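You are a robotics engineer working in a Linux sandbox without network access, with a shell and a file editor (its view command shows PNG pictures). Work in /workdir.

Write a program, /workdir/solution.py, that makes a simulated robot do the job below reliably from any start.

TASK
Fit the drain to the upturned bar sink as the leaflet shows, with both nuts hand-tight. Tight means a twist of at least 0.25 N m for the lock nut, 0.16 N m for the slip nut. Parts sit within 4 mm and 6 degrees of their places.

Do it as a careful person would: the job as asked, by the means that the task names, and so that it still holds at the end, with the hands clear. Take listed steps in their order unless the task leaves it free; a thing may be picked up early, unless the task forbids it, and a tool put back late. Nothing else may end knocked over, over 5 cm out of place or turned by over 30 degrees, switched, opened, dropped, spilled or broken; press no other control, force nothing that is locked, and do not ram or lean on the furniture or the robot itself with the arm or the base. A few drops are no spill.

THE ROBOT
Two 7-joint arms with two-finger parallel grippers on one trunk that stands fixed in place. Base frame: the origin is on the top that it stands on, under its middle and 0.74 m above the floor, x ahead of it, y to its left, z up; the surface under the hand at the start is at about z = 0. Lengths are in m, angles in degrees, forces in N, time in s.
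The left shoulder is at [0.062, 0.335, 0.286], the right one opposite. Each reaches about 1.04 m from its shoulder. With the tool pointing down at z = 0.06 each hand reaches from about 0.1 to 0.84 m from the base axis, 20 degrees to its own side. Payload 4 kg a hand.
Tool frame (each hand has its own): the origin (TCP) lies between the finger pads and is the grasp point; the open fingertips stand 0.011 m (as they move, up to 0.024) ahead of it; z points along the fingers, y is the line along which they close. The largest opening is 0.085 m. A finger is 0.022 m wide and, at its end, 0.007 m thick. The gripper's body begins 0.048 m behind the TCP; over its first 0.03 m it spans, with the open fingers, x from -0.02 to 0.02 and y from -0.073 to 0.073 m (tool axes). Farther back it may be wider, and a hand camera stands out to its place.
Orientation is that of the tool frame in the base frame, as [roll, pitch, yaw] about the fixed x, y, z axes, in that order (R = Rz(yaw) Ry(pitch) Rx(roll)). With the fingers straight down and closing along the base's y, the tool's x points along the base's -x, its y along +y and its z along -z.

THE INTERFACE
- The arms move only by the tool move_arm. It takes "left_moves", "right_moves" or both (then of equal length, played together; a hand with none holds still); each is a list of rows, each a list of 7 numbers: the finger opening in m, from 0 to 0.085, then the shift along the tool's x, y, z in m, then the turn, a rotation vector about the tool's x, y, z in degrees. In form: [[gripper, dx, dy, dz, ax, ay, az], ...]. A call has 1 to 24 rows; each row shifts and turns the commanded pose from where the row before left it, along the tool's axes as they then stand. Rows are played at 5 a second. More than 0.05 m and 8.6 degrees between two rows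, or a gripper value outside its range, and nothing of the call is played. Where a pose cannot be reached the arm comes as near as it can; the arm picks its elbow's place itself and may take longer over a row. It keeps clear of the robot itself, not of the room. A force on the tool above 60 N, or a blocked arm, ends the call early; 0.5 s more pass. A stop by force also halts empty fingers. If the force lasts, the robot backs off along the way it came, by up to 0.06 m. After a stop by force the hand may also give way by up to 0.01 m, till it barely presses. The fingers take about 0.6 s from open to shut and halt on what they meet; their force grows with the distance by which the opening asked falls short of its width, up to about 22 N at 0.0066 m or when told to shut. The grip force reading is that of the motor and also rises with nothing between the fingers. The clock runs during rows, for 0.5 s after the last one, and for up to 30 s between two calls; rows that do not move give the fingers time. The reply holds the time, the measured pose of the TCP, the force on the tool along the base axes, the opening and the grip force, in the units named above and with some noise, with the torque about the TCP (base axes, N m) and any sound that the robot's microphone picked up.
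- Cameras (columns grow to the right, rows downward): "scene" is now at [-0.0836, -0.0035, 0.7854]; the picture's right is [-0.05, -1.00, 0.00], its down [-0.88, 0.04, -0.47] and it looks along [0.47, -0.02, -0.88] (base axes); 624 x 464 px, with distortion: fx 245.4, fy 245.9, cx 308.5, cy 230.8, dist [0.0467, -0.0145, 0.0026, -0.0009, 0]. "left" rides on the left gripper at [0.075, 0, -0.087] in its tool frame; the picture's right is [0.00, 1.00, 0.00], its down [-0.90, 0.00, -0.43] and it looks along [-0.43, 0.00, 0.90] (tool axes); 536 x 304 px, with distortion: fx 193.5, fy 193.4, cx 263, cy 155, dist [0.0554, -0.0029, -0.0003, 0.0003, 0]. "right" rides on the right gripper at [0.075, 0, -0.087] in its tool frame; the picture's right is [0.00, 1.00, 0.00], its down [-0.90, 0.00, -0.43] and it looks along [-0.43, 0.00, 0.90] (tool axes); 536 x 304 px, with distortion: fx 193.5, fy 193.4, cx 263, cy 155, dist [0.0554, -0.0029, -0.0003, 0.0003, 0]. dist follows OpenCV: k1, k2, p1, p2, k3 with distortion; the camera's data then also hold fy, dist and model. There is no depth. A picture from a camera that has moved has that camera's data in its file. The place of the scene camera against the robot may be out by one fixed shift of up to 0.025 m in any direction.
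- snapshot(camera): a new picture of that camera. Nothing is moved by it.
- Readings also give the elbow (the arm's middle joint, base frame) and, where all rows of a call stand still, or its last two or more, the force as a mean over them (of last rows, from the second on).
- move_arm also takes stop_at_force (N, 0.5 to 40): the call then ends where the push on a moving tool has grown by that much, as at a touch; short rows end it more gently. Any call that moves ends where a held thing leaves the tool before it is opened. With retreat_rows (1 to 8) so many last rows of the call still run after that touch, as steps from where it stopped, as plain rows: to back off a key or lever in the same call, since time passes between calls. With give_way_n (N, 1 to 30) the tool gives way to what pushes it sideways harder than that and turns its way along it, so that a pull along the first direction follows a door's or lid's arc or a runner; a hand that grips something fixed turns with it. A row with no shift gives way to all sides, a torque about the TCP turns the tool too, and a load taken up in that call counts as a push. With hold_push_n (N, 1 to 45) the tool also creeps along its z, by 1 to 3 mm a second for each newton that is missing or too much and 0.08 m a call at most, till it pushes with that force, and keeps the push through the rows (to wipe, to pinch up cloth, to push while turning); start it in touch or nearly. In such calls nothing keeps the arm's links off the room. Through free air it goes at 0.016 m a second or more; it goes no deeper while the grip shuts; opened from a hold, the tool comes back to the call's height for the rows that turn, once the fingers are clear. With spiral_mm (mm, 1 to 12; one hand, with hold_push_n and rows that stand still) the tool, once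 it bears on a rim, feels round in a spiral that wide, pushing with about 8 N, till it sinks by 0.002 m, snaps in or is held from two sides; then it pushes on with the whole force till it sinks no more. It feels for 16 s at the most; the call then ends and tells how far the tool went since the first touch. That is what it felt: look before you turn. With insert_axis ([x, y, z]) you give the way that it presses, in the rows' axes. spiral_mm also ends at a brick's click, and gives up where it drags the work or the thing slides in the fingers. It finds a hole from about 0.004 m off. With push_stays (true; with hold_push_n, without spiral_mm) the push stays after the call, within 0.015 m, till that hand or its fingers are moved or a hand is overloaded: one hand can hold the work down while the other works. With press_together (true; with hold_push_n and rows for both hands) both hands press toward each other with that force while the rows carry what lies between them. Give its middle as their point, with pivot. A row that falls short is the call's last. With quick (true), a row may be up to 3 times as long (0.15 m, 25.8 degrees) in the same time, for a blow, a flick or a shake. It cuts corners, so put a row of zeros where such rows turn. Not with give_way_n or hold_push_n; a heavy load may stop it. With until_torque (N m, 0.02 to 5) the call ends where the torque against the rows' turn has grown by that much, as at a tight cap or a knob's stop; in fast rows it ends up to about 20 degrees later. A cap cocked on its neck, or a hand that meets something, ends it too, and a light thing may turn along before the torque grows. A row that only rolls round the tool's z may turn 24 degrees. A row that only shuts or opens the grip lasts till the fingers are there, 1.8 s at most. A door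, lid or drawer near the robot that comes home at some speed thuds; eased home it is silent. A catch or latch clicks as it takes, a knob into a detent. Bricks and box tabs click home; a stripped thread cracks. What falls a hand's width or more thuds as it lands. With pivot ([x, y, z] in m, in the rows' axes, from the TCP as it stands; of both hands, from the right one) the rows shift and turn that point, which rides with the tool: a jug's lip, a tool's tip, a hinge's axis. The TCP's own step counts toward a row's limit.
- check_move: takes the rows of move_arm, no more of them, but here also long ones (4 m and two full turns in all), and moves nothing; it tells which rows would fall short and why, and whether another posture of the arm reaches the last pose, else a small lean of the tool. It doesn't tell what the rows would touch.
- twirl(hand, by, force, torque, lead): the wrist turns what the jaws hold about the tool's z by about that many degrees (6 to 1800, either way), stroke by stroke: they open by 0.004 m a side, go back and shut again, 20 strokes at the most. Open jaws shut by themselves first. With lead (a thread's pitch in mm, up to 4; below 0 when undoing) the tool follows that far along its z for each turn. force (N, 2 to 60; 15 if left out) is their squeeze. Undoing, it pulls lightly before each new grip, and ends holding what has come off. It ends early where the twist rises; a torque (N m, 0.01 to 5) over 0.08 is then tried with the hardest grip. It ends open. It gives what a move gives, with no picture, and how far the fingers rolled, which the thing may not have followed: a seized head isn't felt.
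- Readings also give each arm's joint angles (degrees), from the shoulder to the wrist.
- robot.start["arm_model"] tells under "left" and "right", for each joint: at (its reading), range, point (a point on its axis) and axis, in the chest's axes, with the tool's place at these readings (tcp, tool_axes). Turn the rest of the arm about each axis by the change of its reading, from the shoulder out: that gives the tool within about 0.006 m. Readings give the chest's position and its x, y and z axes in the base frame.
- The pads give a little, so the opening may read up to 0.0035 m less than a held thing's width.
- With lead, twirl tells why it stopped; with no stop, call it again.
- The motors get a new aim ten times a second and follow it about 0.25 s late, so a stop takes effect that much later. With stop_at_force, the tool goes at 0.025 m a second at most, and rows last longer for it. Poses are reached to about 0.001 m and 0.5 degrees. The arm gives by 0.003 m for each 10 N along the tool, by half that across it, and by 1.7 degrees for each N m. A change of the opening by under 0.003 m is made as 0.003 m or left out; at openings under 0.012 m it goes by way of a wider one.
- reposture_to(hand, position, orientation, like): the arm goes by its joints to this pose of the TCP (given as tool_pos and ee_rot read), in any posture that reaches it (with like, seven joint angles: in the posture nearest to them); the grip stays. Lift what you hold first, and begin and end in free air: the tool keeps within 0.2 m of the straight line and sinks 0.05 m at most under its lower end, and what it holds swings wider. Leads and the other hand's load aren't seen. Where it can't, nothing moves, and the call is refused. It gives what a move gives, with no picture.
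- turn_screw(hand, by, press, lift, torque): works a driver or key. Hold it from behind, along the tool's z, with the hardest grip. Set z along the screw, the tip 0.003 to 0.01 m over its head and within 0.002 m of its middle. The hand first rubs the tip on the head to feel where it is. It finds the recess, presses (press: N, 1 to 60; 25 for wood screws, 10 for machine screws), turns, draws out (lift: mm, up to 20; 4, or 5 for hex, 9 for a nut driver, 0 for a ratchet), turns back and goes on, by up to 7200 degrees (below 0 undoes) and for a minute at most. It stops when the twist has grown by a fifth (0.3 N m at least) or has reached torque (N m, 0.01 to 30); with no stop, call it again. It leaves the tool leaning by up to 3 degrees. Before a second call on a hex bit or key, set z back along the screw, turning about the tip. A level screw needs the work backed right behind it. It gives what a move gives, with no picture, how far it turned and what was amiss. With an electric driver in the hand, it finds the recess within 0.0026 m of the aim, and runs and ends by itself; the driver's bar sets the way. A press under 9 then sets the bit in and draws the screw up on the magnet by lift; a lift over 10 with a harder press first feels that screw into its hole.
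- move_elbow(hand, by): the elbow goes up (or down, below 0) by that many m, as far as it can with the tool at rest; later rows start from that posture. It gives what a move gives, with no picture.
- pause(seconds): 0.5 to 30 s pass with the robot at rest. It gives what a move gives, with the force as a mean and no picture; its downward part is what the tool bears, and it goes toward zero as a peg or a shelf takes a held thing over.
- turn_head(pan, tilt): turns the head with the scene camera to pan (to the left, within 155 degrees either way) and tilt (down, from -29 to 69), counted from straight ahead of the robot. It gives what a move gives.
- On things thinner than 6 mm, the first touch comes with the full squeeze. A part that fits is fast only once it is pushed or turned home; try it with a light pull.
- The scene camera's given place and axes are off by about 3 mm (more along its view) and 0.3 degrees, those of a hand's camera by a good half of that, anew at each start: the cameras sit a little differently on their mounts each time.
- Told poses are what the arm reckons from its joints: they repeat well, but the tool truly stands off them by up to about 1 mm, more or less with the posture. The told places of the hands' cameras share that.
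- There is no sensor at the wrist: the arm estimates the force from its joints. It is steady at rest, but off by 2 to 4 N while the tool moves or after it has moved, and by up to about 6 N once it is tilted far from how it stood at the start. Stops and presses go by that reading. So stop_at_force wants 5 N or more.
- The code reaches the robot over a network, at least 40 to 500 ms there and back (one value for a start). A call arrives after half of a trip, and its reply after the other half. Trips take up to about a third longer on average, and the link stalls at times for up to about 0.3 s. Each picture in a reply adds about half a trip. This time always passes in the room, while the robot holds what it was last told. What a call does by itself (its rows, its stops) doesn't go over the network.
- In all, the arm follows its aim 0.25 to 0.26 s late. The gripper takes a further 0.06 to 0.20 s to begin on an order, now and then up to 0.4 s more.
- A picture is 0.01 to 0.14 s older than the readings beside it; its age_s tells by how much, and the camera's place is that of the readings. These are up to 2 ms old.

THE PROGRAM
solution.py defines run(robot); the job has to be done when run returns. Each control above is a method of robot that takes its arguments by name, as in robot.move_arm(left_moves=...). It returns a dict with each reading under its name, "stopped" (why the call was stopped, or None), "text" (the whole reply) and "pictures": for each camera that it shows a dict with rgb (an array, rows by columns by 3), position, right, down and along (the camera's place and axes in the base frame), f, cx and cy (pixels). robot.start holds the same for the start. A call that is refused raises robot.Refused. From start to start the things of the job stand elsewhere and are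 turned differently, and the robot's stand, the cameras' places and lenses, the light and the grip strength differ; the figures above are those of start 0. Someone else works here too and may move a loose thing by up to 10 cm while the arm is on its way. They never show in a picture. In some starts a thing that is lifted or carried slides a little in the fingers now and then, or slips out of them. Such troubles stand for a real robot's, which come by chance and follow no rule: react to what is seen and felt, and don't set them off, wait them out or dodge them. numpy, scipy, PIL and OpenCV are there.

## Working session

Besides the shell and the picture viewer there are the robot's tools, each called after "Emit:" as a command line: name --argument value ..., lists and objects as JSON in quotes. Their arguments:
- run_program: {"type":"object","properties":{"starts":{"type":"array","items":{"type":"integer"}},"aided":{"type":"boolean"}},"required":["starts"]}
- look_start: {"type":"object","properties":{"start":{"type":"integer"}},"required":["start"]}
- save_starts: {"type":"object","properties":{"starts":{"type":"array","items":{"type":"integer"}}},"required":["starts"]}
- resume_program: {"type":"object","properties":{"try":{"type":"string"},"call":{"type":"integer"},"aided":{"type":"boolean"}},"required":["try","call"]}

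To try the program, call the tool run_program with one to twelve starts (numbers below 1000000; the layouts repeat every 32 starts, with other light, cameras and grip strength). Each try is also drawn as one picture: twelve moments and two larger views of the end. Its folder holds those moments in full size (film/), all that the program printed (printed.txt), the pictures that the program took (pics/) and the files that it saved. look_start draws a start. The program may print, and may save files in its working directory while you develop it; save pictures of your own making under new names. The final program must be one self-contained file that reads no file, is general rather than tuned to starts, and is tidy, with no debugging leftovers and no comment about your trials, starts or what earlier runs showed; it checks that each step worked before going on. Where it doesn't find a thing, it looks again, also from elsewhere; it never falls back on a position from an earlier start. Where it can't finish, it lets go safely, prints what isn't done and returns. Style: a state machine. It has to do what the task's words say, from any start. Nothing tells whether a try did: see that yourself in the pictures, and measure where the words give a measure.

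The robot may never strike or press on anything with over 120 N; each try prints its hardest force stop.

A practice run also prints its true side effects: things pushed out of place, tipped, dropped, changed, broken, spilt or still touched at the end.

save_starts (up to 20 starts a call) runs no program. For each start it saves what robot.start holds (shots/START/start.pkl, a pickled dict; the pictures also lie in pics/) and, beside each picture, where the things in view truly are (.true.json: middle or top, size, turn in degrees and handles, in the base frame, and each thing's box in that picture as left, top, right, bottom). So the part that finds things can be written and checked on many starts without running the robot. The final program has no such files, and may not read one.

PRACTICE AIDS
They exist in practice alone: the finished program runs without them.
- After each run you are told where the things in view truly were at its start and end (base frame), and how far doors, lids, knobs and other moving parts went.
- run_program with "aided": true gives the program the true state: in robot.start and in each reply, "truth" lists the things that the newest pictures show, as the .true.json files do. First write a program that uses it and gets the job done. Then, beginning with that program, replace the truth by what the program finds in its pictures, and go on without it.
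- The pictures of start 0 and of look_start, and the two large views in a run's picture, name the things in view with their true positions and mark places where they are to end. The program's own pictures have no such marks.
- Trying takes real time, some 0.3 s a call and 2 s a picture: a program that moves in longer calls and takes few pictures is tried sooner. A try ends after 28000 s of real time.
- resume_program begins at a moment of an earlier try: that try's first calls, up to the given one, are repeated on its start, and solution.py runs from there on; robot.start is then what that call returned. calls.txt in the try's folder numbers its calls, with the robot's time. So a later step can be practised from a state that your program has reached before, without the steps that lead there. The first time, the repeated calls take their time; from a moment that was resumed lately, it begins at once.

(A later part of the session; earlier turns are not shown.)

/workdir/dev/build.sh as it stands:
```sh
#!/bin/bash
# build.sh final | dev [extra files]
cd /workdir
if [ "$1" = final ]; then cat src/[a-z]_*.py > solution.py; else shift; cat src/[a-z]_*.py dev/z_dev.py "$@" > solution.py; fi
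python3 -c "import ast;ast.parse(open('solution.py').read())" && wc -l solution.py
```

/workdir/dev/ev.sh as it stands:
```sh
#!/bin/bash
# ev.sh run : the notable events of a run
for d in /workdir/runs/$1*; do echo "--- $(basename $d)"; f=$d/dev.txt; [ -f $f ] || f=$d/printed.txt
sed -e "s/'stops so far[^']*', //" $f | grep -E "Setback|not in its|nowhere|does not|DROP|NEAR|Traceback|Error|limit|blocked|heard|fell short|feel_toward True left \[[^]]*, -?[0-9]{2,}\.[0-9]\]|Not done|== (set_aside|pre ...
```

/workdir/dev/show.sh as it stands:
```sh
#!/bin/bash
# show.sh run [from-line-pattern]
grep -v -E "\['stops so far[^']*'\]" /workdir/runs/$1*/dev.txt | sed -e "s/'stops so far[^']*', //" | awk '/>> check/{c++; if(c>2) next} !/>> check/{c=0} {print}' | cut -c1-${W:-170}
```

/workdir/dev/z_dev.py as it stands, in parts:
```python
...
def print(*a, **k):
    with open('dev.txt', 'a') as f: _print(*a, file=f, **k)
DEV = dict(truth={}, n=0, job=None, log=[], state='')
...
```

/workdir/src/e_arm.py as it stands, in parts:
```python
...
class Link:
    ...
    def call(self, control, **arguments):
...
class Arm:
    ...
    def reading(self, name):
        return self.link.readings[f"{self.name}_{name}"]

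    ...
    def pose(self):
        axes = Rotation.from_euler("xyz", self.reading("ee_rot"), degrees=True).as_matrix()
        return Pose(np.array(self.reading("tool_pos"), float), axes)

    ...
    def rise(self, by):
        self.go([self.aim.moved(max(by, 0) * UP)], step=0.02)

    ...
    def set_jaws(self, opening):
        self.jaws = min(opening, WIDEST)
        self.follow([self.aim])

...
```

Emit:
run_program --starts '[39,41,52,56,63,35,38,42,44,46,48,49]' --aided true

```text
start 39: the program ran to its end; ended at 847 s after 483 calls; force stops 0; side effects: none; picture: runs/049_start39/film.png
truly, at the start (base frame, m): rubber gasket middle [0.611, -0.431, 0.02], turned 137.0 degrees; friction ring middle [0.511, -0.339, 0.019], turned 137.0 degrees; lock shell middle [0.302, 0.1, 0.021], turned 107.0 degrees; flanged tailpiece middle [0.078, -0.126, 0.038], turned 55.0 degrees; lock nut middle [0.003, 0.108, 0.005], turned -31.0 degrees; slip nut middle [0.131, -0.016, 0.008], turned 176.0 degrees; bar sink middle [0.29, -0.233, 0.097], turned 135.0 degrees; drain leaflet middle [0.477, -0.627, 0.133], turned 127.0 degrees; seal rest middle [0.561, -0.385, 0.009], turned 137.0 degrees
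truly, at the end (base frame, m): rubber gasket middle [0.288, -0.234, 0.129], turned 133.0 degrees; friction ring middle [0.29, -0.233, 0.131], turned 132.0 degrees; lock shell middle [0.289, -0.233, 0.153], turned 106.0 degrees; tailpiece washer middle [0.289, -0.233, 0.196], turned -7.0 degrees; flanged tailpiece middle [0.289, -0.233, 0.233], turned 53.0 degrees; lock nut middle [0.289, -0.233, 0.178], turned -48.0 degrees; slip nut middle [0.289, -0.233, 0.193], turned 177.0 degrees; drain leaflet middle [0.477, -0.627, 0.133], turned 127.0 degrees
Setback: the left hand has no way to where it is needed.
The drain is fitted and both nuts are tight.

start 41: the program ran to its end; ended at 938 s after 457 calls; force stops 0; side effects: none; picture: runs/049_start41/film.png
truly, at the start (base frame, m): rubber gasket middle [0.65, -0.42, 0.02], turned 161.0 degrees; friction ring middle [0.521, -0.376, 0.019], turned 161.0 degrees; lock shell middle [0.151, 0.013, 0.021], turned -124.0 degrees; tailpiece washer middle [0.097, 0.197, 0.006], turned -56.0 degrees; flanged tailpiece middle [0.007, -0.173, 0.038], turned 94.0 degrees; lock nut middle [0.094, -0.123, 0.005], turned 9.0 degrees; slip nut middle [0.247, 0.125, 0.008], turned 51.0 degrees; drain leaflet middle [0.442, -0.629, 0.133], turned 138.0 degrees; bar sink middle [0.29, -0.233, 0.097], turned 135.0 degrees
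truly, at the end (base frame, m): rubber gasket middle [0.289, -0.233, 0.129], turned 167.0 degrees; friction ring middle [0.29, -0.233, 0.131], turned 166.0 degrees; lock shell middle [0.289, -0.233, 0.153], turned -126.0 degrees; tailpiece washer middle [0.289, -0.234, 0.196], turned -55.0 degrees; flanged tailpiece middle [0.289, -0.233, 0.233], turned 95.0 degrees; lock nut middle [0.289, -0.233, 0.178], turned -33.0 degrees; slip nut middle [0.289, -0.233, 0.193], turned 58.0 degrees; drain leaflet middle [0.442, -0.629, 0.133], turned 138.0 degrees; bar sink middle [0.289, -0.233, 0.097], turned 135.0 degrees
The drain is fitted and both nuts are tight.

start 52: the program ran to its end; ended at 837 s after 428 calls; force stops 0; side effects: none; picture: runs/049_start52/film.png
truly, at the start (base frame, m): rubber gasket middle [0.617, 0.423, 0.02], turned -136.0 degrees; friction ring middle [0.52, 0.328, 0.019], turned -136.0 degrees; lock shell middle [0.002, 0.19, 0.021], turned -30.0 degrees; tailpiece washer middle [0.018, -0.124, 0.006], turned -67.0 degrees; flanged tailpiece middle [0.099, -0.165, 0.038], turned -41.0 degrees; lock nut middle [0.126, 0.031, 0.005], turned 127.0 degrees; slip nut middle [0.244, -0.104, 0.008], turned -48.0 degrees; bar sink middle [0.304, 0.149, 0.097], turned -135.0 degrees; seal rest middle [0.568, 0.376, 0.009], turned -136.0 degrees; drain leaflet middle [0.76, 0.252, 0.133], turned -126.0 degrees
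truly, at the end (base frame, m): rubber gasket middle [0.307, 0.151, 0.129], turned -131.0 degrees; friction ring middle [0.307, 0.151, 0.131], turned -131.0 degrees; lock shell middle [0.307, 0.152, 0.153], turned -33.0 degrees; flanged tailpiece middle [0.307, 0.151, 0.233], turned -45.0 degrees; lock nut middle [0.307, 0.152, 0.178], turned 94.0 degrees; slip nut middle [0.307, 0.152, 0.193], turned -43.0 degrees; sink clip carton middle [0.191, -0.417, 0.04], turned -142.0 degrees
The drain is fitted and both nuts are tight.

start 56: the program ran to its end; ended at 818 s after 439 calls; force stops 0; side effects: none; picture: runs/049_start56/film.png
truly, at the start (base frame, m): rubber gasket middle [0.69, -0.381, 0.02], turned 145.0 degrees; friction ring middle [0.578, -0.303, 0.019], turned 145.0 degrees; lock shell middle [0.117, -0.071, 0.021], turned 32.0 degrees; tailpiece washer middle [0.262, 0.043, 0.006], turned 179.0 degrees; flanged tailpiece middle [0.097, 0.073, 0.038], turned -99.0 degrees; lock nut middle [0.436, 0.014, 0.005], turned -137.0 degrees; slip nut middle [0.354, 0.128, 0.008], turned 112.0 degrees; bar sink middle [0.29, -0.233, 0.097], turned 135.0 degrees
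truly, at the end (base frame, m): rubber gasket middle [0.289, -0.234, 0.129], turned 139.0 degrees; friction ring middle [0.289, -0.234, 0.131], turned 149.0 degrees; lock shell middle [0.289, -0.234, 0.153], turned 60.0 degrees; flanged tailpiece middle [0.289, -0.234, 0.233], turned -98.0 degrees; lock nut middle [0.289, -0.234, 0.178], turned -176.0 degrees; slip nut middle [0.289, -0.234, 0.193], turned 115.0 degrees; drain leaflet middle [0.452, -0.635, 0.133], turned 119.0 degrees
The drain is fitted and both nuts are tight.

start 63: the program ran to its end; ended at 765 s after 439 calls; force stops 0; side effects: none; picture: runs/049_start63/film.png
truly, at the start (base frame, m): rubber gasket middle [0.652, 0.43, 0.02], turned -118.0 degrees; friction ring middle [0.589, 0.309, 0.019], turned -118.0 degrees; lock shell middle [0.082, 0.118, 0.021], turned -141.0 degrees; tailpiece washer middle [0.228, -0.004, 0.006], turned 153.0 degrees; flanged tailpiece middle [0.154, -0.227, 0.038], turned 142.0 degrees; lock nut middle [0.355, -0.147, 0.005], turned -172.0 degrees; slip nut middle [0.256, -0.221, 0.008], turned -36.0 degrees; bar sink middle [0.375, 0.148, 0.097], turned -135.0 degrees
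truly, at the end (base frame, m): rubber gasket middle [0.375, 0.15, 0.129], turned -134.0 degrees; friction ring middle [0.376, 0.151, 0.131], turned -103.0 degrees; lock shell middle [0.374, 0.151, 0.153], turned -142.0 degrees; flanged tailpiece middle [0.374, 0.151, 0.233], turned 142.0 degrees; lock nut middle [0.374, 0.151, 0.178], turned 140.0 degrees; slip nut middle [0.374, 0.151, 0.193], turned -30.0 degrees
The drain is fitted and both nuts are tight.

start 35: the program ran to its end; ended at 805 s after 436 calls; force stops 0; side effects: none; picture: runs/049_start35/film.png
truly, at the start (base frame, m): rubber gasket middle [0.162, 0.158, 0.02], turned -68.0 degrees; friction ring middle [0.213, 0.031, 0.019], turned -68.0 degrees; lock shell middle [0.049, -0.494, 0.021], turned 88.0 degrees; tailpiece washer middle [0.198, -0.502, 0.006], turned 17.0 degrees; flanged tailpiece middle [0.417, -0.552, 0.038], turned -87.0 degrees; lock nut middle [0.304, -0.463, 0.005], turned -70.0 degrees; slip nut middle [0.342, -0.706, 0.008], turned -178.0 degrees; drain leaflet middle [0.545, 0.183, 0.133], turned -94.0 degrees; bar sink middle [0.36, -0.23, 0.097], turned -90.0 degrees
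truly, at the end (base frame, m): rubber gasket middle [0.36, -0.228, 0.129], turned -77.0 degrees; friction ring middle [0.361, -0.229, 0.131], turned -90.0 degrees; lock shell middle [0.361, -0.227, 0.153], turned 98.0 degrees; flanged tailpiece middle [0.362, -0.227, 0.233], turned -91.0 degrees; lock nut middle [0.361, -0.227, 0.178], turned -85.0 degrees; slip nut middle [0.361, -0.227, 0.193], turned -180.0 degrees; drain leaflet middle [0.545, 0.183, 0.133], turned -94.0 degrees
Setback: the sink does not show under the hand.
The drain is fitted and both nuts are tight.

start 38: the program ran to its end; ended at 710 s after 408 calls; force stops 0; side effects: none; picture: runs/049_start38/film.png
truly, at the start (base frame, m): rubber gasket middle [0.324, 0.314, 0.02], turned -95.0 degrees; friction ring middle [0.313, 0.178, 0.019], turned -95.0 degrees; lock shell middle [0.506, -0.403, 0.021], turned -178.0 degrees; tailpiece washer middle [0.207, -0.437, 0.006], turned 89.0 degrees; flanged tailpiece middle [0.402, -0.518, 0.038], turned -34.0 degrees; lock nut middle [0.144, -0.004, 0.005], turned 178.0 degrees; slip nut middle [0.077, -0.2, 0.008], turned -156.0 degrees; bar sink middle [0.36, -0.08, 0.097], turned -90.0 degrees
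truly, at the end (base frame, m): rubber gasket middle [0.358, -0.079, 0.129], turned -104.0 degrees; friction ring middle [0.359, -0.078, 0.131], turned -97.0 degrees; lock shell middle [0.358, -0.078, 0.153], turned 178.0 degrees; flanged tailpiece middle [0.358, -0.079, 0.233], turned -37.0 degrees; lock nut middle [0.358, -0.078, 0.178], turned 153.0 degrees; slip nut middle [0.358, -0.078, 0.193], turned -155.0 degrees; seal rest middle [0.318, 0.246, 0.009], turned -95.0 degrees; drain leaflet middle [0.591, 0.336, 0.133], turned -89.0 degrees
The drain is fitted and both nuts are tight.

start 42: the program ran to its end; ended at 807 s after 429 calls; force stops 0; side effects: none; picture: runs/049_start42/film.png
truly, at the start (base frame, m): rubber gasket middle [0.283, 0.296, 0.02], turned -95.0 degrees; friction ring middle [0.272, 0.16, 0.019], turned -95.0 degrees; lock shell middle [0.424, -0.545, 0.021], turned 179.0 degrees; tailpiece washer middle [0.313, -0.506, 0.006], turned 45.0 degrees; flanged tailpiece middle [0.368, -0.309, 0.038], turned 82.0 degrees; lock nut middle [0.224, -0.299, 0.005], turned -50.0 degrees; slip nut middle [0.46, -0.38, 0.008], turned -20.0 degrees; bar sink middle [0.31, -0.08, 0.097], turned -90.0 degrees; sink clip carton middle [0.63, -0.56, 0.04], turned -97.0 degrees; drain leaflet middle [0.531, 0.306, 0.133], turned -87.0 degrees
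truly, at the end (base frame, m): rubber gasket middle [0.309, -0.079, 0.129], turned -94.0 degrees; friction ring middle [0.309, -0.078, 0.131], turned -94.0 degrees; lock shell middle [0.31, -0.078, 0.153], turned 176.0 degrees; flanged tailpiece middle [0.309, -0.079, 0.233], turned 81.0 degrees; lock nut middle [0.31, -0.078, 0.178], turned -76.0 degrees; slip nut middle [0.31, -0.078, 0.193], turned -23.0 degrees; drain leaflet middle [0.531, 0.306, 0.133], turned -87.0 degrees; seal rest middle [0.277, 0.228, 0.009], turned -95.0 degrees
The drain is fitted and both nuts are tight.

start 44: the program ran to its end; ended at 732 s after 420 calls; force stops 0; side effects: none; picture: runs/049_start44/film.png
truly, at the start (base frame, m): rubber gasket middle [0.197, 0.367, 0.02], turned -71.0 degrees; friction ring middle [0.242, 0.239, 0.019], turned -71.0 degrees; lock shell middle [0.321, -0.311, 0.021], turned 180.0 degrees; tailpiece washer middle [0.278, -0.428, 0.006], turned -65.0 degrees; flanged tailpiece middle [0.409, -0.435, 0.038], turned -175.0 degrees; lock nut middle [0.195, -0.313, 0.005], turned -111.0 degrees; slip nut middle [0.267, -0.544, 0.008], turned 149.0 degrees; bar sink middle [0.36, -0.03, 0.097], turned -90.0 degrees; sink clip carton middle [0.68, -0.51, 0.04], turned -97.0 degrees
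truly, at the end (base frame, m): rubber gasket middle [0.359, -0.03, 0.129], turned -84.0 degrees; friction ring middle [0.359, -0.029, 0.131], turned -80.0 degrees; lock shell middle [0.359, -0.03, 0.153], turned 175.0 degrees; tailpiece washer middle [0.358, -0.031, 0.196], turned -68.0 degrees; flanged tailpiece middle [0.359, -0.031, 0.233], turned -179.0 degrees; lock nut middle [0.359, -0.03, 0.178], turned -132.0 degrees; slip nut middle [0.359, -0.03, 0.193], turned 149.0 degrees; drain leaflet middle [0.606, 0.364, 0.133], turned -74.0 degrees; seal rest middle [0.22, 0.303, 0.009], turned -71.0 degrees
The drain is fitted and both nuts are tight.

start 46: the program ran to its end; ended at 747 s after 421 calls; force stops 0; side effects: none; picture: runs/049_start46/film.png
truly, at the start (base frame, m): rubber gasket middle [0.225, 0.339, 0.02], turned -67.0 degrees; friction ring middle [0.277, 0.214, 0.019], turned -67.0 degrees; lock shell middle [0.213, -0.272, 0.021], turned -112.0 degrees; tailpiece washer middle [0.276, -0.463, 0.006], turned -122.0 degrees; flanged tailpiece middle [0.484, -0.246, 0.038], turned 12.0 degrees; lock nut middle [0.626, -0.195, 0.005], turned -141.0 degrees; slip nut middle [0.446, -0.446, 0.008], turned 72.0 degrees; bar sink middle [0.36, -0.03, 0.097], turned -90.0 degrees; drain leaflet middle [0.646, 0.269, 0.133], turned -95.0 degrees
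truly, at the end (base frame, m): rubber gasket middle [0.361, -0.031, 0.129], turned -77.0 degrees; friction ring middle [0.36, -0.03, 0.131], turned -77.0 degrees; lock shell middle [0.36, -0.03, 0.153], turned -119.0 degrees; tailpiece washer middle [0.36, -0.03, 0.196], turned -124.0 degrees; flanged tailpiece middle [0.36, -0.03, 0.233], turned 11.0 degrees; lock nut middle [0.36, -0.03, 0.178], turned -135.0 degrees; slip nut middle [0.36, -0.03, 0.193], turned 69.0 degrees; seal rest middle [0.251, 0.277, 0.009], turned -67.0 degrees
The drain is fitted and both nuts are tight.

start 48: the program ran to its end; ended at 1869 s after 833 calls; force stops 0; side effects: none; picture: runs/049_start48/film.png
truly, at the start (base frame, m): rubber gasket middle [0.278, 0.322, 0.02], turned -90.0 degrees; friction ring middle [0.278, 0.186, 0.019], turned -90.0 degrees; lock shell middle [0.204, -0.317, 0.021], turned -82.0 degrees; flanged tailpiece middle [0.555, -0.271, 0.038], turned -147.0 degrees; lock nut middle [0.467, -0.498, 0.005], turned 167.0 degrees; slip nut middle [0.351, -0.365, 0.008], turned 126.0 degrees; bar sink middle [0.31, -0.08, 0.097], turned -90.0 degrees; sink clip carton middle [0.63, -0.56, 0.04], turned -97.0 degrees; drain leaflet middle [0.594, 0.304, 0.133], turned -93.0 degrees
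truly, at the end (base frame, m): rubber gasket middle [0.309, -0.079, 0.129], turned -85.0 degrees; lock shell middle [0.31, -0.08, 0.153], turned -84.0 degrees; tailpiece washer middle [0.311, -0.079, 0.196], turned -41.0 degrees; flanged tailpiece middle [0.66, -0.061, 0.028], turned -67.0 degrees; lock nut middle [0.31, -0.08, 0.178], turned -166.0 degrees; slip nut middle [0.657, -0.065, 0.028], turned -34.0 degrees; seal rest middle [0.278, 0.254, 0.009], turned -90.0 degrees; drain leaflet middle [0.594, 0.304, 0.133], turned -93.0 degrees
The tailpiece washer is not in its place.
Setback: the jaws did not close on the tailpiece.
Setback: the jaws did not close on the tailpiece.
Setback: the jaws did not close on the tailpiece.
Setback: the jaws did not close on the tailpiece.
Setback: the jaws did not close on the tailpiece.
Setback: the jaws did not close on the tailpiece.
Setback: the jaws did not close on the tailpiece.
Setback: the jaws did not close on the tailpiece.
Setback: the jaws did not close on the tailpiece.
Setback: the jaws did not close on the tailpiece.
Setback: the jaws did not close on the tailpiece.
Not done: the tailpiece is not fitted.
Not done: the slip nut is not fitted.

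start 49: the program ran to its end; ended at 767 s after 414 calls; force stops 0; side effects: none; picture: runs/049_start49/film.png
truly, at the start (base frame, m): rubber gasket middle [0.22, 0.308, 0.02], turned -70.0 degrees; friction ring middle [0.266, 0.18, 0.019], turned -70.0 degrees; lock shell middle [0.544, -0.295, 0.021], turned -88.0 degrees; tailpiece washer middle [0.406, -0.362, 0.006], turned -159.0 degrees; flanged tailpiece middle [0.442, -0.467, 0.038], turned 36.0 degrees; lock nut middle [0.214, -0.315, 0.005], turned -43.0 degrees; slip nut middle [0.199, -0.532, 0.008], turned -111.0 degrees; bar sink middle [0.31, -0.08, 0.097], turned -90.0 degrees; sink clip carton middle [0.63, -0.56, 0.04], turned -97.0 degrees
truly, at the end (base frame, m): friction ring middle [0.312, -0.08, 0.131], turned -77.0 degrees; lock shell middle [0.312, -0.079, 0.153], turned -93.0 degrees; tailpiece washer middle [0.311, -0.079, 0.196], turned -177.0 degrees; flanged tailpiece middle [0.311, -0.079, 0.233], turned 21.0 degrees; lock nut middle [0.312, -0.079, 0.178], turned -63.0 degrees; slip nut middle [0.312, -0.079, 0.193], turned -104.0 degrees; drain leaflet middle [0.54, 0.328, 0.133], turned -82.0 degrees; seal rest middle [0.243, 0.244, 0.009], turned -70.0 degrees
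The drain is fitted and both nuts are tight.
```

```bash
cd /workdir; N=12 dev/ev.sh 049 | grep -v "did not close"; W=200 dev/show.sh 049_start48 | awk '/== pick \[tailpiece washer\]/{f=1} f' | head -110
```

```text
--- 049_start35
Setback: the sink does not show under the hand.
== set_aside [lock shell] call 129 t=197
--- 049_start38
--- 049_start39
Setback: the left hand has no way to where it is needed.
== set_aside [tailpiece washer] call 259 t=498
--- 049_start41
--- 049_start42
--- 049_start44
--- 049_start46
--- 049_start48
     >> 312 move_arm ['heard: thud']
The slip nut is not in its place.
The tailpiece is not in its place.
The tailpiece washer is not in its place.
--- 049_start49
--- 049_start52
    179 left feel_toward True left [-0.1, 0.8, -11.2] F [1.8, -0.4, -1.6] foot 0.1902
--- 049_start56
--- 049_start63
== pick [tailpiece washer] call 233 t=479
    237 right travel [ 0.212 -0.532  0.103] yaw -45 lean -16 q [-41, 25, 14, 124, -4, 48, 13]
    238 again 0.97 at [198.4, -518.2, -0.0] tilt 0 err [-0.6, 0.8, -0.3] (true tilt 0)
    240 right feel_toward False left [-0.4, 0.2, 0.3] F [-0.1, -2.5, 3.1]
    242 again 0.92 at [198.0, -518.0, -0.0] tilt 0 err [-1.0, 1.0, -0.3] (true tilt 0)
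    243 right grasp opening 0.0336 force 25.6 held [9.6, 0.0, 29.0] slant -16
== place [tailpiece washer] call 245 t=496
    249 right travel [ 0.309 -0.078  0.249] yaw -45 lean -16 q [22, 13, -12, 106, -14, 65, -72]
    250 fit_held kept at [309.7, -78.6, 217.7] tilt 0 err [-0.3, 0.4, 0.4] (true tilt 0)
    250 locate_sink True [310.1, -78.5] yaw 89.9 err [0.1, 1.5]
    252 right feel_toward False left [0.5, -0.0, -3.6] F [-2.8, -2.9, 10.6] foot 0.1906
== check [tailpiece washer] call 254 t=512
    257 right travel [ 0.34  -0.109  0.296] yaw -45 lean -12 q [20, 10, -10, 99, -10, 75, -72]
    258 locate_sink True [310.6, -78.6] yaw 89.9 err [0.6, 1.4]
    258 fit_seated tailpiece washer [0.0, 0.0, 0.0] tilt 0 true [0.31, -0.079, 0.196] [0.191, 0.202] tilt 0 yaw -34.0
== find [tailpiece] call 258 t=514
    261 right travel [ 0.619 -0.316  0.175] yaw -45 lean 0 q [1, 40, 0, 73, 0, 67, -46]
    262 best_match tailpiece e3 0.84 at [555.5, -270.4, 0.0] tilt 0 err [0.5, 0.6, 0.0] (true tilt 0)
== fetch [tailpiece] call 262 t=520
== pick [tailpiece] call 262 t=520
    265 right travel [ 0.555 -0.27   0.143] yaw -45 lean -0 q [7, 35, 0, 90, 0, 55, -52]
    266 again 0.96 at [555.0, -270.1, 0.0] tilt 0 err [-0.0, 0.9, 0.0] (true tilt 0)
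    269 right feel_toward False left [-0.0, -0.3, 0.4] F [0.2, -1.8, 2.9]
    271 again 0.90 at [554.8, -270.4, -0.0] tilt 0 err [-0.2, 0.6, -0.0] (true tilt 0)
    272 right grasp opening 0.0371 force 26.3 held [-0.1, 0.0, 67.8] slant 0
== place [tailpiece] call 274 t=538
    277 right travel [ 0.31  -0.079  0.295] yaw -30 lean 0 q [35, 8, -12, 100, 2, 72, -77]
    278 fit_held kept at [309.9, -78.6, 226.6] tilt 0 err [-1.1, 0.5, -0.4] (true tilt 0)
    278 locate_sink True [310.4, -78.6] yaw 89.9 err [0.4, 1.4]
     >> 281 move_arm ['stopped in row 7 (right hand): the force on the tool changed by as much as was asked; the commanded pose now l']
    281 right feel_toward True left [-0.0, -0.4, -3.9] F [-0.6, -1.9, 2.9] foot 0.1949
== check [tailpiece] call 283 t=553
    286 right travel [ 0.347 -0.1    0.3  ] yaw -30 lean -12 q [24, 13, -7, 94, -9, 78, -59]
    287 locate_sink True [310.5, -78.5] yaw 89.9 err [0.5, 1.5]
    287 fit_seated tailpiece [0.0, 0.0, 0.0] tilt 0 true [0.311, -0.079, 0.233] [0.195, 0.271] tilt 0 yaw -133.0
== find [slip nut] call 287 t=555
    290 right travel [ 0.395 -0.389  0.175] yaw -30 lean 0 q [-5, 14, 6, 117, -2, 48, -18]
    291 best_match slip nut e3 0.98 at [350.8, -364.5, 0.0] tilt 0 err [-0.2, 0.5, -0.5] (true tilt 0)
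== fetch [slip nut] call 291 t=560
== pick [slip nut] call 291 t=560
    294 right travel [ 0.371 -0.376  0.097] yaw -30 lean -16 q [-10, 30, 4, 114, -8, 51, -10]
    295 again 0.96 at [350.0, -364.3, -0.0] tilt 0 err [-1.0, 0.7, -0.5] (true tilt 0)
    298 right feel_toward False left [-0.3, 0.0, 0.1] F [0.1, -1.3, 1.3]
    300 again 0.88 at [350.2, -364.1, -0.0] tilt 0 err [-0.8, 0.9, -0.5] (true tilt 0)
    301 right grasp opening 0.0580 force 26.2 held [4.3, 0.0, 24.9] slant -16
== place [slip nut] call 303 t=576
    307 right travel [ 0.313 -0.08   0.321] yaw -30 lean -16 q [26, 12, -8, 93, -13, 83, -61]
    308 fit_held kept at [310.7, -78.9, 295.8] tilt 0 err [-1.3, 0.1, 0.3] (true tilt 0)
    308 locate_sink True [310.3, -78.4] yaw 90.0 err [0.3, 1.6]
    310 right feel_toward False left [0.2, -0.1, 1.0] F [-1.1, -1.4, 2.4] foot 0.2094
     >> 312 move_arm ['heard: thud']
== check [slip nut] call 312 t=592
    315 right travel [ 0.347 -0.1    0.297] yaw -30 lean -12 q [24, 14, -7, 94, -9, 78, -59]
    316 locate_sink True [310.5, -78.4] yaw 89.9 err [0.5, 1.6]
    316 fit_seated slip nut None true [0.666, -0.075, 0.028] [-0.005, 0.062] tilt 118 yaw -48.0
    316 best_match slip nut e3 0.56 at [387.9, -56.7, 127.0] tilt 0 err [-278.1, 18.3, 106.5] (true tilt 118)
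The slip nut is not in its place.
    316 fit_seated tailpiece None true [0.669, -0.073, 0.028] [-0.011, 0.067] tilt 105 yaw -74.0
== check [tailpiece] call 316 t=595
    319 right travel [ 0.347 -0.1    0.3  ] yaw -30 lean -12 q [24, 14, -7, 94, -9, 79, -59]
    320 locate_sink True [310.6, -78.4] yaw 89.9 err [0.6, 1.6]
    320 fit_seated tailpiece None true [0.669, -0.073, 0.028] [-0.011, 0.067] tilt 105 yaw -74.0
    320 best_match tailpiece e3 0.71 at [309.0, 45.3, 146.7] tilt 61 err [-331.2, 102.0, 137.4] (true tilt 105)
    324 left travel [0.18 0.45 0.38] yaw 45 lean 0 q [-25, -21, 11, 109, 4, 92, -9]
    327 right travel [0.352 0.07  0.321] yaw 30 lean 0 q [42, 27, -20, 70, 9, 84, -31]
    328 best_match tailpiece W e3 0.27 at [206.1, 55.9, 79.0] tilt 180 err [-462.9, 128.9, 13.0] (true tilt 105)
The tailpiece is not in its place.
    328 fit_seated tailpiece washer None true [0.385, -0.051, 0.133] [0.127, 0.139] tilt 0 yaw -41.0
== check [tailpiece washer] call 328 t=623
    331 right travel [ 0.348 -0.057  0.296] yaw 30 lean -12 q [29, 23, -19, 82, 4, 88, -18]
    332 locate_sink True [310.5, -78.2] yaw 90.0 err [0.5, 1.8]
    332 fit_seated tailpiece washer None true [0.385, -0.051, 0.133] [0.127, 0.139] tilt 0 yaw -41.0
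    332 best_match tailpiece washer e3 0.98 at [385.0, -50.0, 127.0] tilt 0 err [0.0, 1.0, -0.3] (true tilt 0)
    335 right travel [ 0.428 -0.075  0.302] yaw -30 lean 0 q [31, 20, -5, 83, 2, 77, -66]
    336 best_match tailpiece washer W e3 0.98 at [385.7, -49.6, 127.0] tilt 0 err [0.7, 1.4, -0.3] (true tilt 0)
The tailpiece washer is not in its place.
== fetch [tailpiece washer] call 336 t=642
== pick [tailpiece washer] call 336 t=642
    339 right travel [ 0.386 -0.05   0.23 ] yaw 15 lean -0 q [30, 22, -15, 95, 6, 64, -31]
    340 again 0.98 at [384.7, -49.9, 127.0] tilt 0 err [-0.3, 1.1, -0.3] (true tilt 0)
    343 right feel_toward False left [0.4, 0.4, 0.7] F [-0.4, -0.2, 2.2]
    345 again 0.96 at [384.7, -50.1, 127.0] tilt 0 err [-0.3, 0.9, -0.3] (true tilt 0)
    346 right grasp opening 0.0345 force 25.5 held [0.4, 0.0, 28.2] slant 0
== place [tailpiece washer] call 348 t=659
    351 right travel [ 0.31  -0.078  0.246] yaw 15 lean 0 q [31, 11, -16, 107, 3, 62, -34]
    352 fit_held kept at [309.8, -78.4, 217.1] tilt 0 err [-0.2, -0.5, -0.1] (true tilt 0)
    352 locate_sink True [310.4, -78.4] yaw 90.1 err [0.4, 1.6]
     >> 355 move_arm ['stopped in row 6 (right hand): the force on the tool changed by as much as was asked; the commanded pose now l']
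    355 right feel_toward True left [-0.1, 0.9, -4.4] F [0.3, -0.7, 0.6] foot 0.1914
== check [tailpiece washer] call 357 t=670
    360 right travel [ 0.352 -0.067  0.296] yaw 15 lean -12 q [28, 22, -15, 84, 0, 86, -28]
    361 locate_sink True [310.3, -78.2] yaw 90.0 err [0.3, 1.8]
    361 fit_seated tailpiece washer [0.0, 0.0, 0.0] tilt 0 true [0.311, -0.079, 0.196] [0.191, 0.202] tilt 0 yaw -41.0
== find [tailpiece] call 361 t=672
    364 right travel [ 0.359 -0.065  0.37 ] yaw 15 lean 0 q [30, 13, -15, 81, 3, 87, -30]
    365 locate_sink True [310.7, -78.0] yaw 90.0 err [0.7, 2.0]
    365 best_match tailpiece e3 0.77 at [313.1, -159.2, 143.8] tilt 50 err [-328.6, -76.8, 140.5] (true tilt 105)
    368 right travel [ 0.349 -0.194  0.319] yaw -45 lean 0 q [21, 2, -4, 102, 0, 76, -70]
    369 best_match tailpiece W e3 0.63 at [294.9, -160.8, 149.0] tilt 90 err [-336.1, -89.4, 121.0] (true tilt 105)
== fetch [tailpiece] call 369 t=690
== pick [tailpiece] call 369 t=690
    372 right travel [ 0.39  -0.165  0.219] yaw -2 lean -40 q [11, 41, -9, 77, -8, 99, -22]
    373 again 0.51 at [294.3, -162.0, 145.0] tilt 91 err [-336.8, -91.2, 116.6] (true tilt 105)
    373 best_match tailpiece W e3 0.28 at [368.5, -222.2, 79.0] tilt 180 err [-300.5, -149.2, 13.0] (true tilt 105)
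== find [tailpiece] call 373 t=704
    376 right travel [ 0.345 -0.161  0.324] yaw 0 lean 0 q [20, 4, -12, 99, 1, 77, -32]
    377 locate_sink True [310.7, -78.7] yaw 90.0 err [0.7, 1.3]
    377 best_match tailpiece e3 0.72 at [284.1, -166.5, 145.2] tilt 56 err [-353.4, -93.0, 138.5] (true tilt 105)
    380 right travel [ 0.309 -0.123  0.32 ] yaw 60 lean 0 q [22, 4, -19, 101, 1, 76, 19]
    381 best_match tailpiece W e3 0.00 ([0.669, -0.073, 0.028], 105)
```

View /workdir/runs/049_start48/film.png

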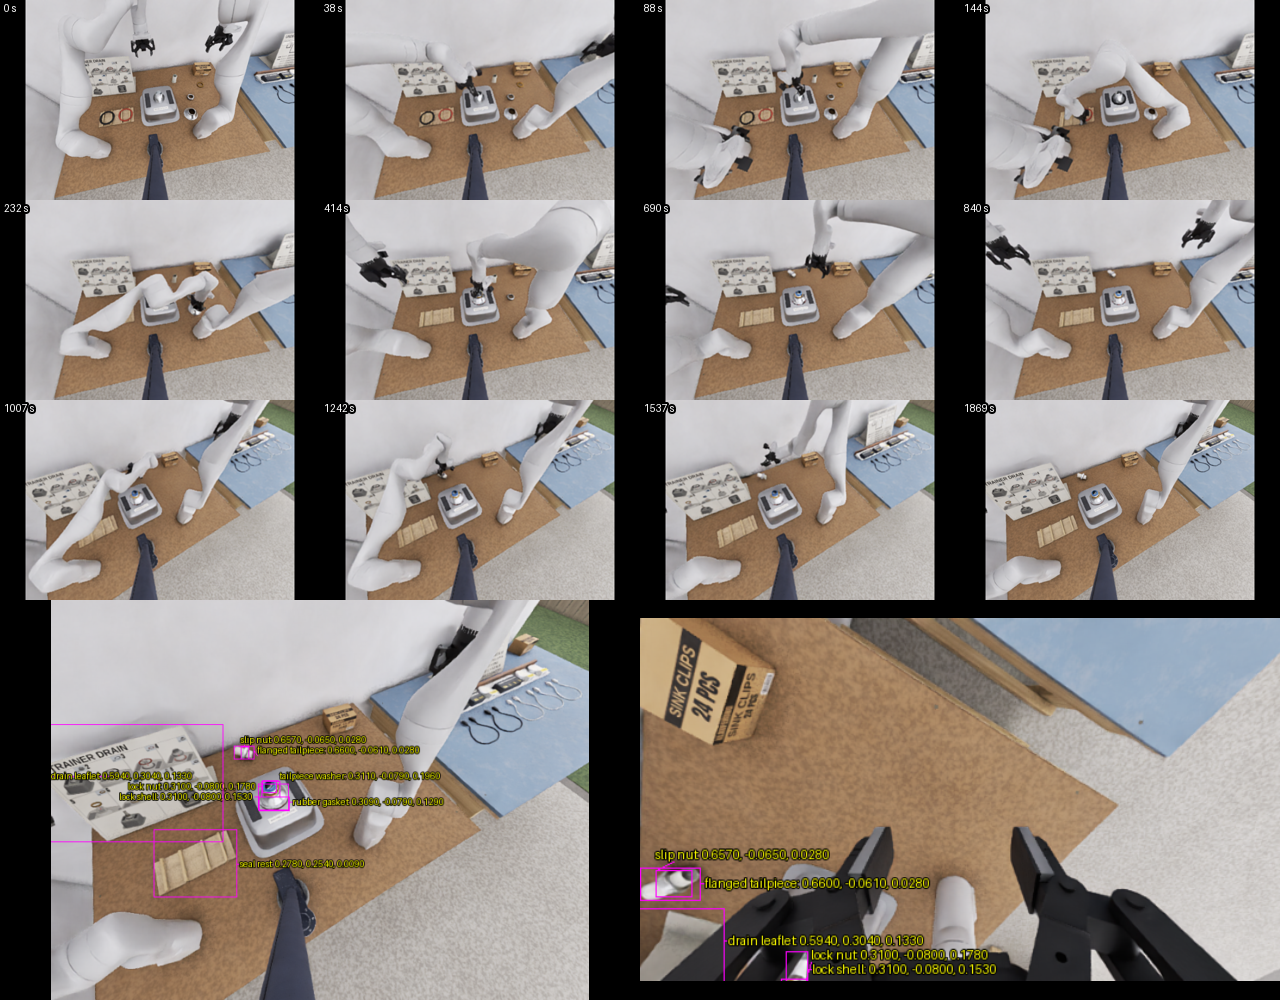

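```bash
cd /workdir && cat dev/resume.py dev/x9.py; sed -n 305,316p runs/049_start48/calls.txt; ls runs/049_start48/film
```

```text
_J = Job.__init__
def _jinit(self, robot):
    if 'arm_model' not in robot.start:
        s = pickle.load(open('/workdir/shots/0/start.pkl', 'rb'))
        r = robot.pause(seconds=0.5)
        for k, v in r.items(): robot.start[k] = v
        for k in ('arm_model', 'head pan, tilt', 'chest position'): robot.start.setdefault(k, s[k])
    _J(self, robot)
    for arm in self.arms: arm.jaws = min(arm.opening, WIDEST)
Job.__init__ = _jinit
DROPS = {}
def dev_main(job):
    skip_to(job, SLIP_NUT); job.room.lifted.add(SLIP_NUT)
    job.find = job.check
    job.run()
305 580.3 s move_arm
306 581.2 s move_arm
307 582.2 s move_arm
308 582.4 s snapshot
309 584.0 s move_arm
310 589.5 s move_arm
311 590.7 s move_arm
312 592.2 s move_arm
313 592.6 s check_move
314 594.0 s move_arm
315 594.9 s move_arm
316 595.2 s snapshot
00_0s.png
01_38s.png
02_88s.png
03_144s.png
04_232s.png
05_414s.png
06_690s.png
07_840s.png
08_1007s.png
09_1242s.png
10_1537s.png
11_1869s.png
```

```bash
cd /workdir && cat > dev/x10.py <<'EOF'
def dev_main(job):
    arm = job.arms[1]; job.arm = arm
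    def rep(tag):
        for cam in ('right', 'scene'):
            r = job.link.call('snapshot', camera=cam)
            cv2.imwrite('x_%s_%s.png' % (tag, cam), r['pictures'][cam]['rgb'][..., ::-1])
            if cam == 'right':
                for n in ('tailpiece', 'slip nut', 'tailpiece washer'):
                    t = DEV['truth'].get(n)
                    print('RES', tag, n, t and (t['centre'], t['tilt'], t['yaw']))
        print('RES', tag, np.round(arm.pose.p, 4), arm.opening, arm.reading('wrist_force'))
    rep('0')
    arm.set_jaws(0.072); rep('1')
    for k in range(5):
        arm.rise(0.015); rep(str(k + 2))
EOF
dev/build.sh dev dev/resume.py dev/x10.py
```

```text
2155 solution.py
```

Emit:
resume_program --try "049_start48" --call 310 --aided true

```text
start 48: the program ran to its end; ended at 600 s after 20 calls; force stops 0; side effects: none; picture: runs/050_start48/film.png
truly, at the start (base frame, m): rubber gasket middle [0.278, 0.322, 0.02], turned -90.0 degrees; friction ring middle [0.278, 0.186, 0.019], turned -90.0 degrees; lock shell middle [0.204, -0.317, 0.021], turned -82.0 degrees; flanged tailpiece middle [0.555, -0.271, 0.038], turned -147.0 degrees; lock nut middle [0.467, -0.498, 0.005], turned 167.0 degrees; slip nut middle [0.351, -0.365, 0.008], turned 126.0 degrees; bar sink middle [0.31, -0.08, 0.097], turned -90.0 degrees; sink clip carton middle [0.63, -0.56, 0.04], turned -97.0 degrees; drain leaflet middle [0.594, 0.304, 0.133], turned -93.0 degrees
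truly, at the end (base frame, m): rubber gasket middle [0.309, -0.08, 0.129], turned -85.0 degrees; friction ring middle [0.311, -0.08, 0.131], turned -89.0 degrees; lock shell middle [0.31, -0.08, 0.153], turned -84.0 degrees; flanged tailpiece middle [0.31, -0.08, 0.233], turned -132.0 degrees; lock nut middle [0.31, -0.08, 0.178], turned -166.0 degrees; slip nut middle [0.31, -0.08, 0.199], turned 126.0 degrees; bar sink middle [0.31, -0.08, 0.097], turned -90.0 degrees; seal rest middle [0.278, 0.254, 0.009], turned -90.0 degrees; drain leaflet middle [0.594, 0.304, 0.133], turned -93.0 degrees
RES 3 tailpiece washer None
RES 3 [ 0.3121 -0.08    0.2651] 0.0719 [0.3, -2.1, 2.6]
RES 4 tailpiece ([0.31, -0.08, 0.233], 0, -132.0)
RES 4 slip nut ([0.31, -0.08, 0.199], 0, 126.0)
RES 4 tailpiece washer None
RES 4 [ 0.3128 -0.0802  0.2803] 0.0719 [0.1, -2.4, 2.9]
RES 5 tailpiece ([0.31, -0.08, 0.233], 0, -132.0)
RES 5 slip nut ([0.31, -0.08, 0.199], 0, 126.0)
RES 5 tailpiece washer None
RES 5 [ 0.3125 -0.0794  0.2951] 0.0719 [-1.0, -1.5, 2.2]
RES 6 tailpiece ([0.31, -0.08, 0.233], 0, -132.0)
RES 6 slip nut ([0.31, -0.08, 0.199], 0, 126.0)
RES 6 tailpiece washer None
RES 6 [ 0.3127 -0.0792  0.3095] 0.0719 [-0.7, -1.9, 3.0]
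```

```bash
cd /workdir && cat runs/050_start48/dev.txt | head -14; ls runs/050_start48; python3 -c "
import cv2,numpy as np
a=[cv2.resize(cv2.imread('runs/050_start48/x_%d_right.png'%k)[60:304,120:420],None,fx=2,fy=2,interpolation=cv2.INTER_CUBIC) for k in (0,1,2,4)]
cv2.imwrite('dev/m.png',np.vstack([np.hstack(a[:2]),np.hstack(a[2:])]))"
```

```text
RES 0 tailpiece ([0.311, -0.079, 0.233], 0, -133.0)
RES 0 slip nut ([0.311, -0.079, 0.217], 0, 126.0)
RES 0 tailpiece washer ([0.311, -0.079, 0.196], 0, -34.0)
RES 0 [ 0.3126 -0.0797  0.2346] 0.058 [-1.1, -1.4, 2.4]
RES 1 tailpiece ([0.31, -0.08, 0.233], 0, -132.0)
RES 1 slip nut ([0.31, -0.08, 0.199], 0, 126.0)
RES 1 tailpiece washer None
RES 1 [ 0.3127 -0.0796  0.2349] 0.0719 [-1.1, -1.4, 2.8]
RES 2 tailpiece ([0.31, -0.08, 0.233], 0, -132.0)
RES 2 slip nut ([0.31, -0.08, 0.199], 0, 126.0)
RES 2 tailpiece washer None
RES 2 [ 0.3126 -0.0794  0.2498] 0.0719 [-0.1, 0.0, 2.5]
RES 3 tailpiece ([0.31, -0.08, 0.233], 0, -132.0)
RES 3 slip nut ([0.31, -0.08, 0.199], 0, 126.0)
calls.txt
dev.txt
film
film.png
pics
printed.txt
solution.py
x_0_right.png
x_0_scene.png
x_1_right.png
x_1_scene.png
x_2_right.png
x_2_scene.png
x_3_right.png
x_3_scene.png
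x_4_right.png
x_4_scene.png
x_5_right.png
x_5_scene.png
x_6_right.png
x_6_scene.png
```

View /workdir/dev/m.png

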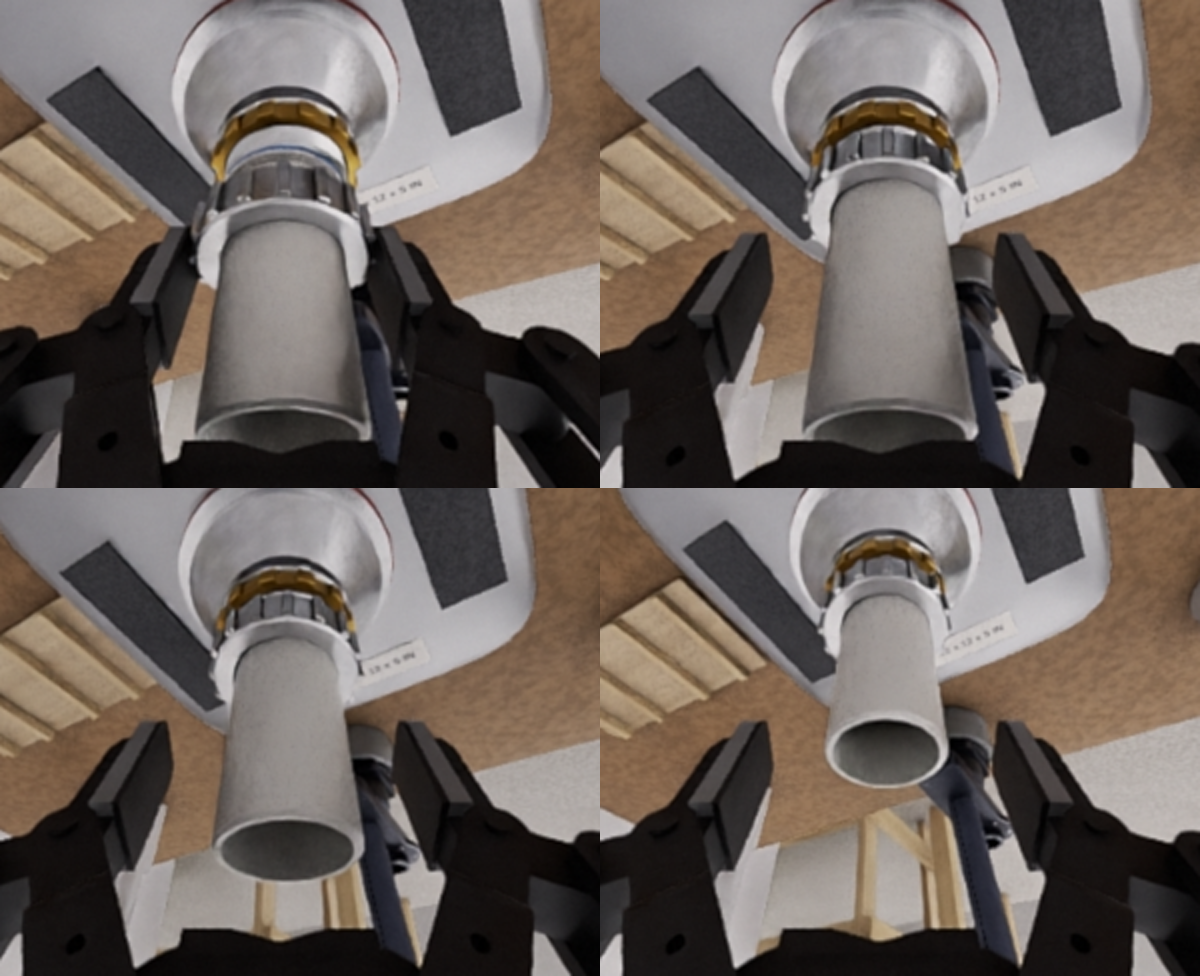

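```bash
cd /workdir && sed -i 's/    arm.set_jaws(0.072); rep(.1.)/    rep("1")/' dev/x10.py && dev/build.sh dev dev/resume.py dev/x10.py
```

```text
2155 solution.py
```

Emit:
resume_program --try "049_start48" --call 311 --aided true

```text
start 48: the program ran to its end; ended at 600 s after 19 calls; force stops 0; side effects: none; picture: runs/051_start48/film.png
truly, at the start (base frame, m): rubber gasket middle [0.278, 0.322, 0.02], turned -90.0 degrees; friction ring middle [0.278, 0.186, 0.019], turned -90.0 degrees; lock shell middle [0.204, -0.317, 0.021], turned -82.0 degrees; flanged tailpiece middle [0.555, -0.271, 0.038], turned -147.0 degrees; lock nut middle [0.467, -0.498, 0.005], turned 167.0 degrees; slip nut middle [0.351, -0.365, 0.008], turned 126.0 degrees; bar sink middle [0.31, -0.08, 0.097], turned -90.0 degrees; sink clip carton middle [0.63, -0.56, 0.04], turned -97.0 degrees; drain leaflet middle [0.594, 0.304, 0.133], turned -93.0 degrees
truly, at the end (base frame, m): rubber gasket middle [0.309, -0.079, 0.129], turned -85.0 degrees; friction ring middle [0.311, -0.08, 0.131], turned -89.0 degrees; lock shell middle [0.31, -0.08, 0.153], turned -84.0 degrees; tailpiece washer middle [0.363, -0.066, 0.145], turned -50.0 degrees; flanged tailpiece middle [0.591, -0.08, 0.028], turned 148.0 degrees; lock nut middle [0.31, -0.08, 0.178], turned -166.0 degrees; slip nut middle [0.586, -0.085, 0.028], turned -72.0 degrees; bar sink middle [0.31, -0.08, 0.097], turned -90.0 degrees; seal rest middle [0.278, 0.254, 0.009], turned -90.0 degrees; drain leaflet middle [0.594, 0.304, 0.133], turned -93.0 degrees
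RES 3 tailpiece washer ([0.363, -0.066, 0.145], 47, -50.0)
RES 3 [ 0.3123 -0.0799  0.2647] 0.0719 [0.2, -2.0, 2.7]
RES 4 tailpiece ([0.589, -0.079, 0.029], 108, 148.0)
RES 4 slip nut ([0.584, -0.084, 0.028], 122, -76.0)
RES 4 tailpiece washer ([0.363, -0.066, 0.145], 47, -50.0)
RES 4 [ 0.3132 -0.0803  0.2804] 0.0719 [0.1, -2.3, 3.0]
RES 5 tailpiece ([0.591, -0.08, 0.028], 107, 148.0)
RES 5 slip nut ([0.586, -0.085, 0.028], 121, -72.0)
RES 5 tailpiece washer ([0.363, -0.066, 0.145], 47, -50.0)
RES 5 [ 0.3124 -0.0804  0.295 ] 0.0719 [-1.0, -1.4, 2.3]
RES 6 tailpiece ([0.591, -0.08, 0.028], 107, 148.0)
RES 6 slip nut ([0.586, -0.085, 0.028], 121, -72.0)
RES 6 tailpiece washer ([0.363, -0.066, 0.145], 47, -50.0)
RES 6 [ 0.3126 -0.08    0.3099] 0.0719 [-0.6, -1.8, 2.9]
```

```bash
cd /workdir && cat runs/051_start48/dev.txt | head -20;  python3 -c "
import cv2,numpy as np
a=[cv2.resize(cv2.imread('runs/051_start48/x_%d_right.png'%k)[60:304,120:420],None,fx=2,fy=2,interpolation=cv2.INTER_CUBIC) for k in (0,2,3,4)]
cv2.imwrite('dev/m.png',np.vstack([np.hstack(a[:2]),np.hstack(a[2:])]))"
```

```text
RES 0 tailpiece ([0.33, -0.073, 0.237], 12, -132.0)
RES 0 slip nut ([0.336, -0.071, 0.201], 1, 131.0)
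RES 0 tailpiece washer None
RES 0 [ 0.3128 -0.0796  0.2348] 0.0719 [-1.1, -1.0, 3.0]
RES 1 tailpiece ([0.33, -0.073, 0.237], 11, -132.0)
RES 1 slip nut ([0.336, -0.071, 0.201], 1, 131.0)
RES 1 tailpiece washer None
RES 1 [ 0.3128 -0.0796  0.2348] 0.0719 [-1.1, -1.0, 3.0]
RES 2 tailpiece ([0.338, -0.073, 0.236], 2, -131.0)
RES 2 slip nut ([0.337, -0.071, 0.198], 8, 131.0)
RES 2 tailpiece washer None
RES 2 [ 0.3126 -0.0796  0.2498] 0.0719 [0.1, 0.0, 2.2]
RES 3 tailpiece ([0.499, -0.03, 0.028], 101, -55.0)
RES 3 slip nut ([0.503, -0.03, 0.029], 99, 100.0)
RES 3 tailpiece washer ([0.363, -0.066, 0.145], 47, -50.0)
RES 3 [ 0.3123 -0.0799  0.2647] 0.0719 [0.2, -2.0, 2.7]
RES 4 tailpiece ([0.589, -0.079, 0.029], 108, 148.0)
RES 4 slip nut ([0.584, -0.084, 0.028], 122, -76.0)
RES 4 tailpiece washer ([0.363, -0.066, 0.145], 47, -50.0)
RES 4 [ 0.3132 -0.0803  0.2804] 0.0719 [0.1, -2.3, 3.0]
```

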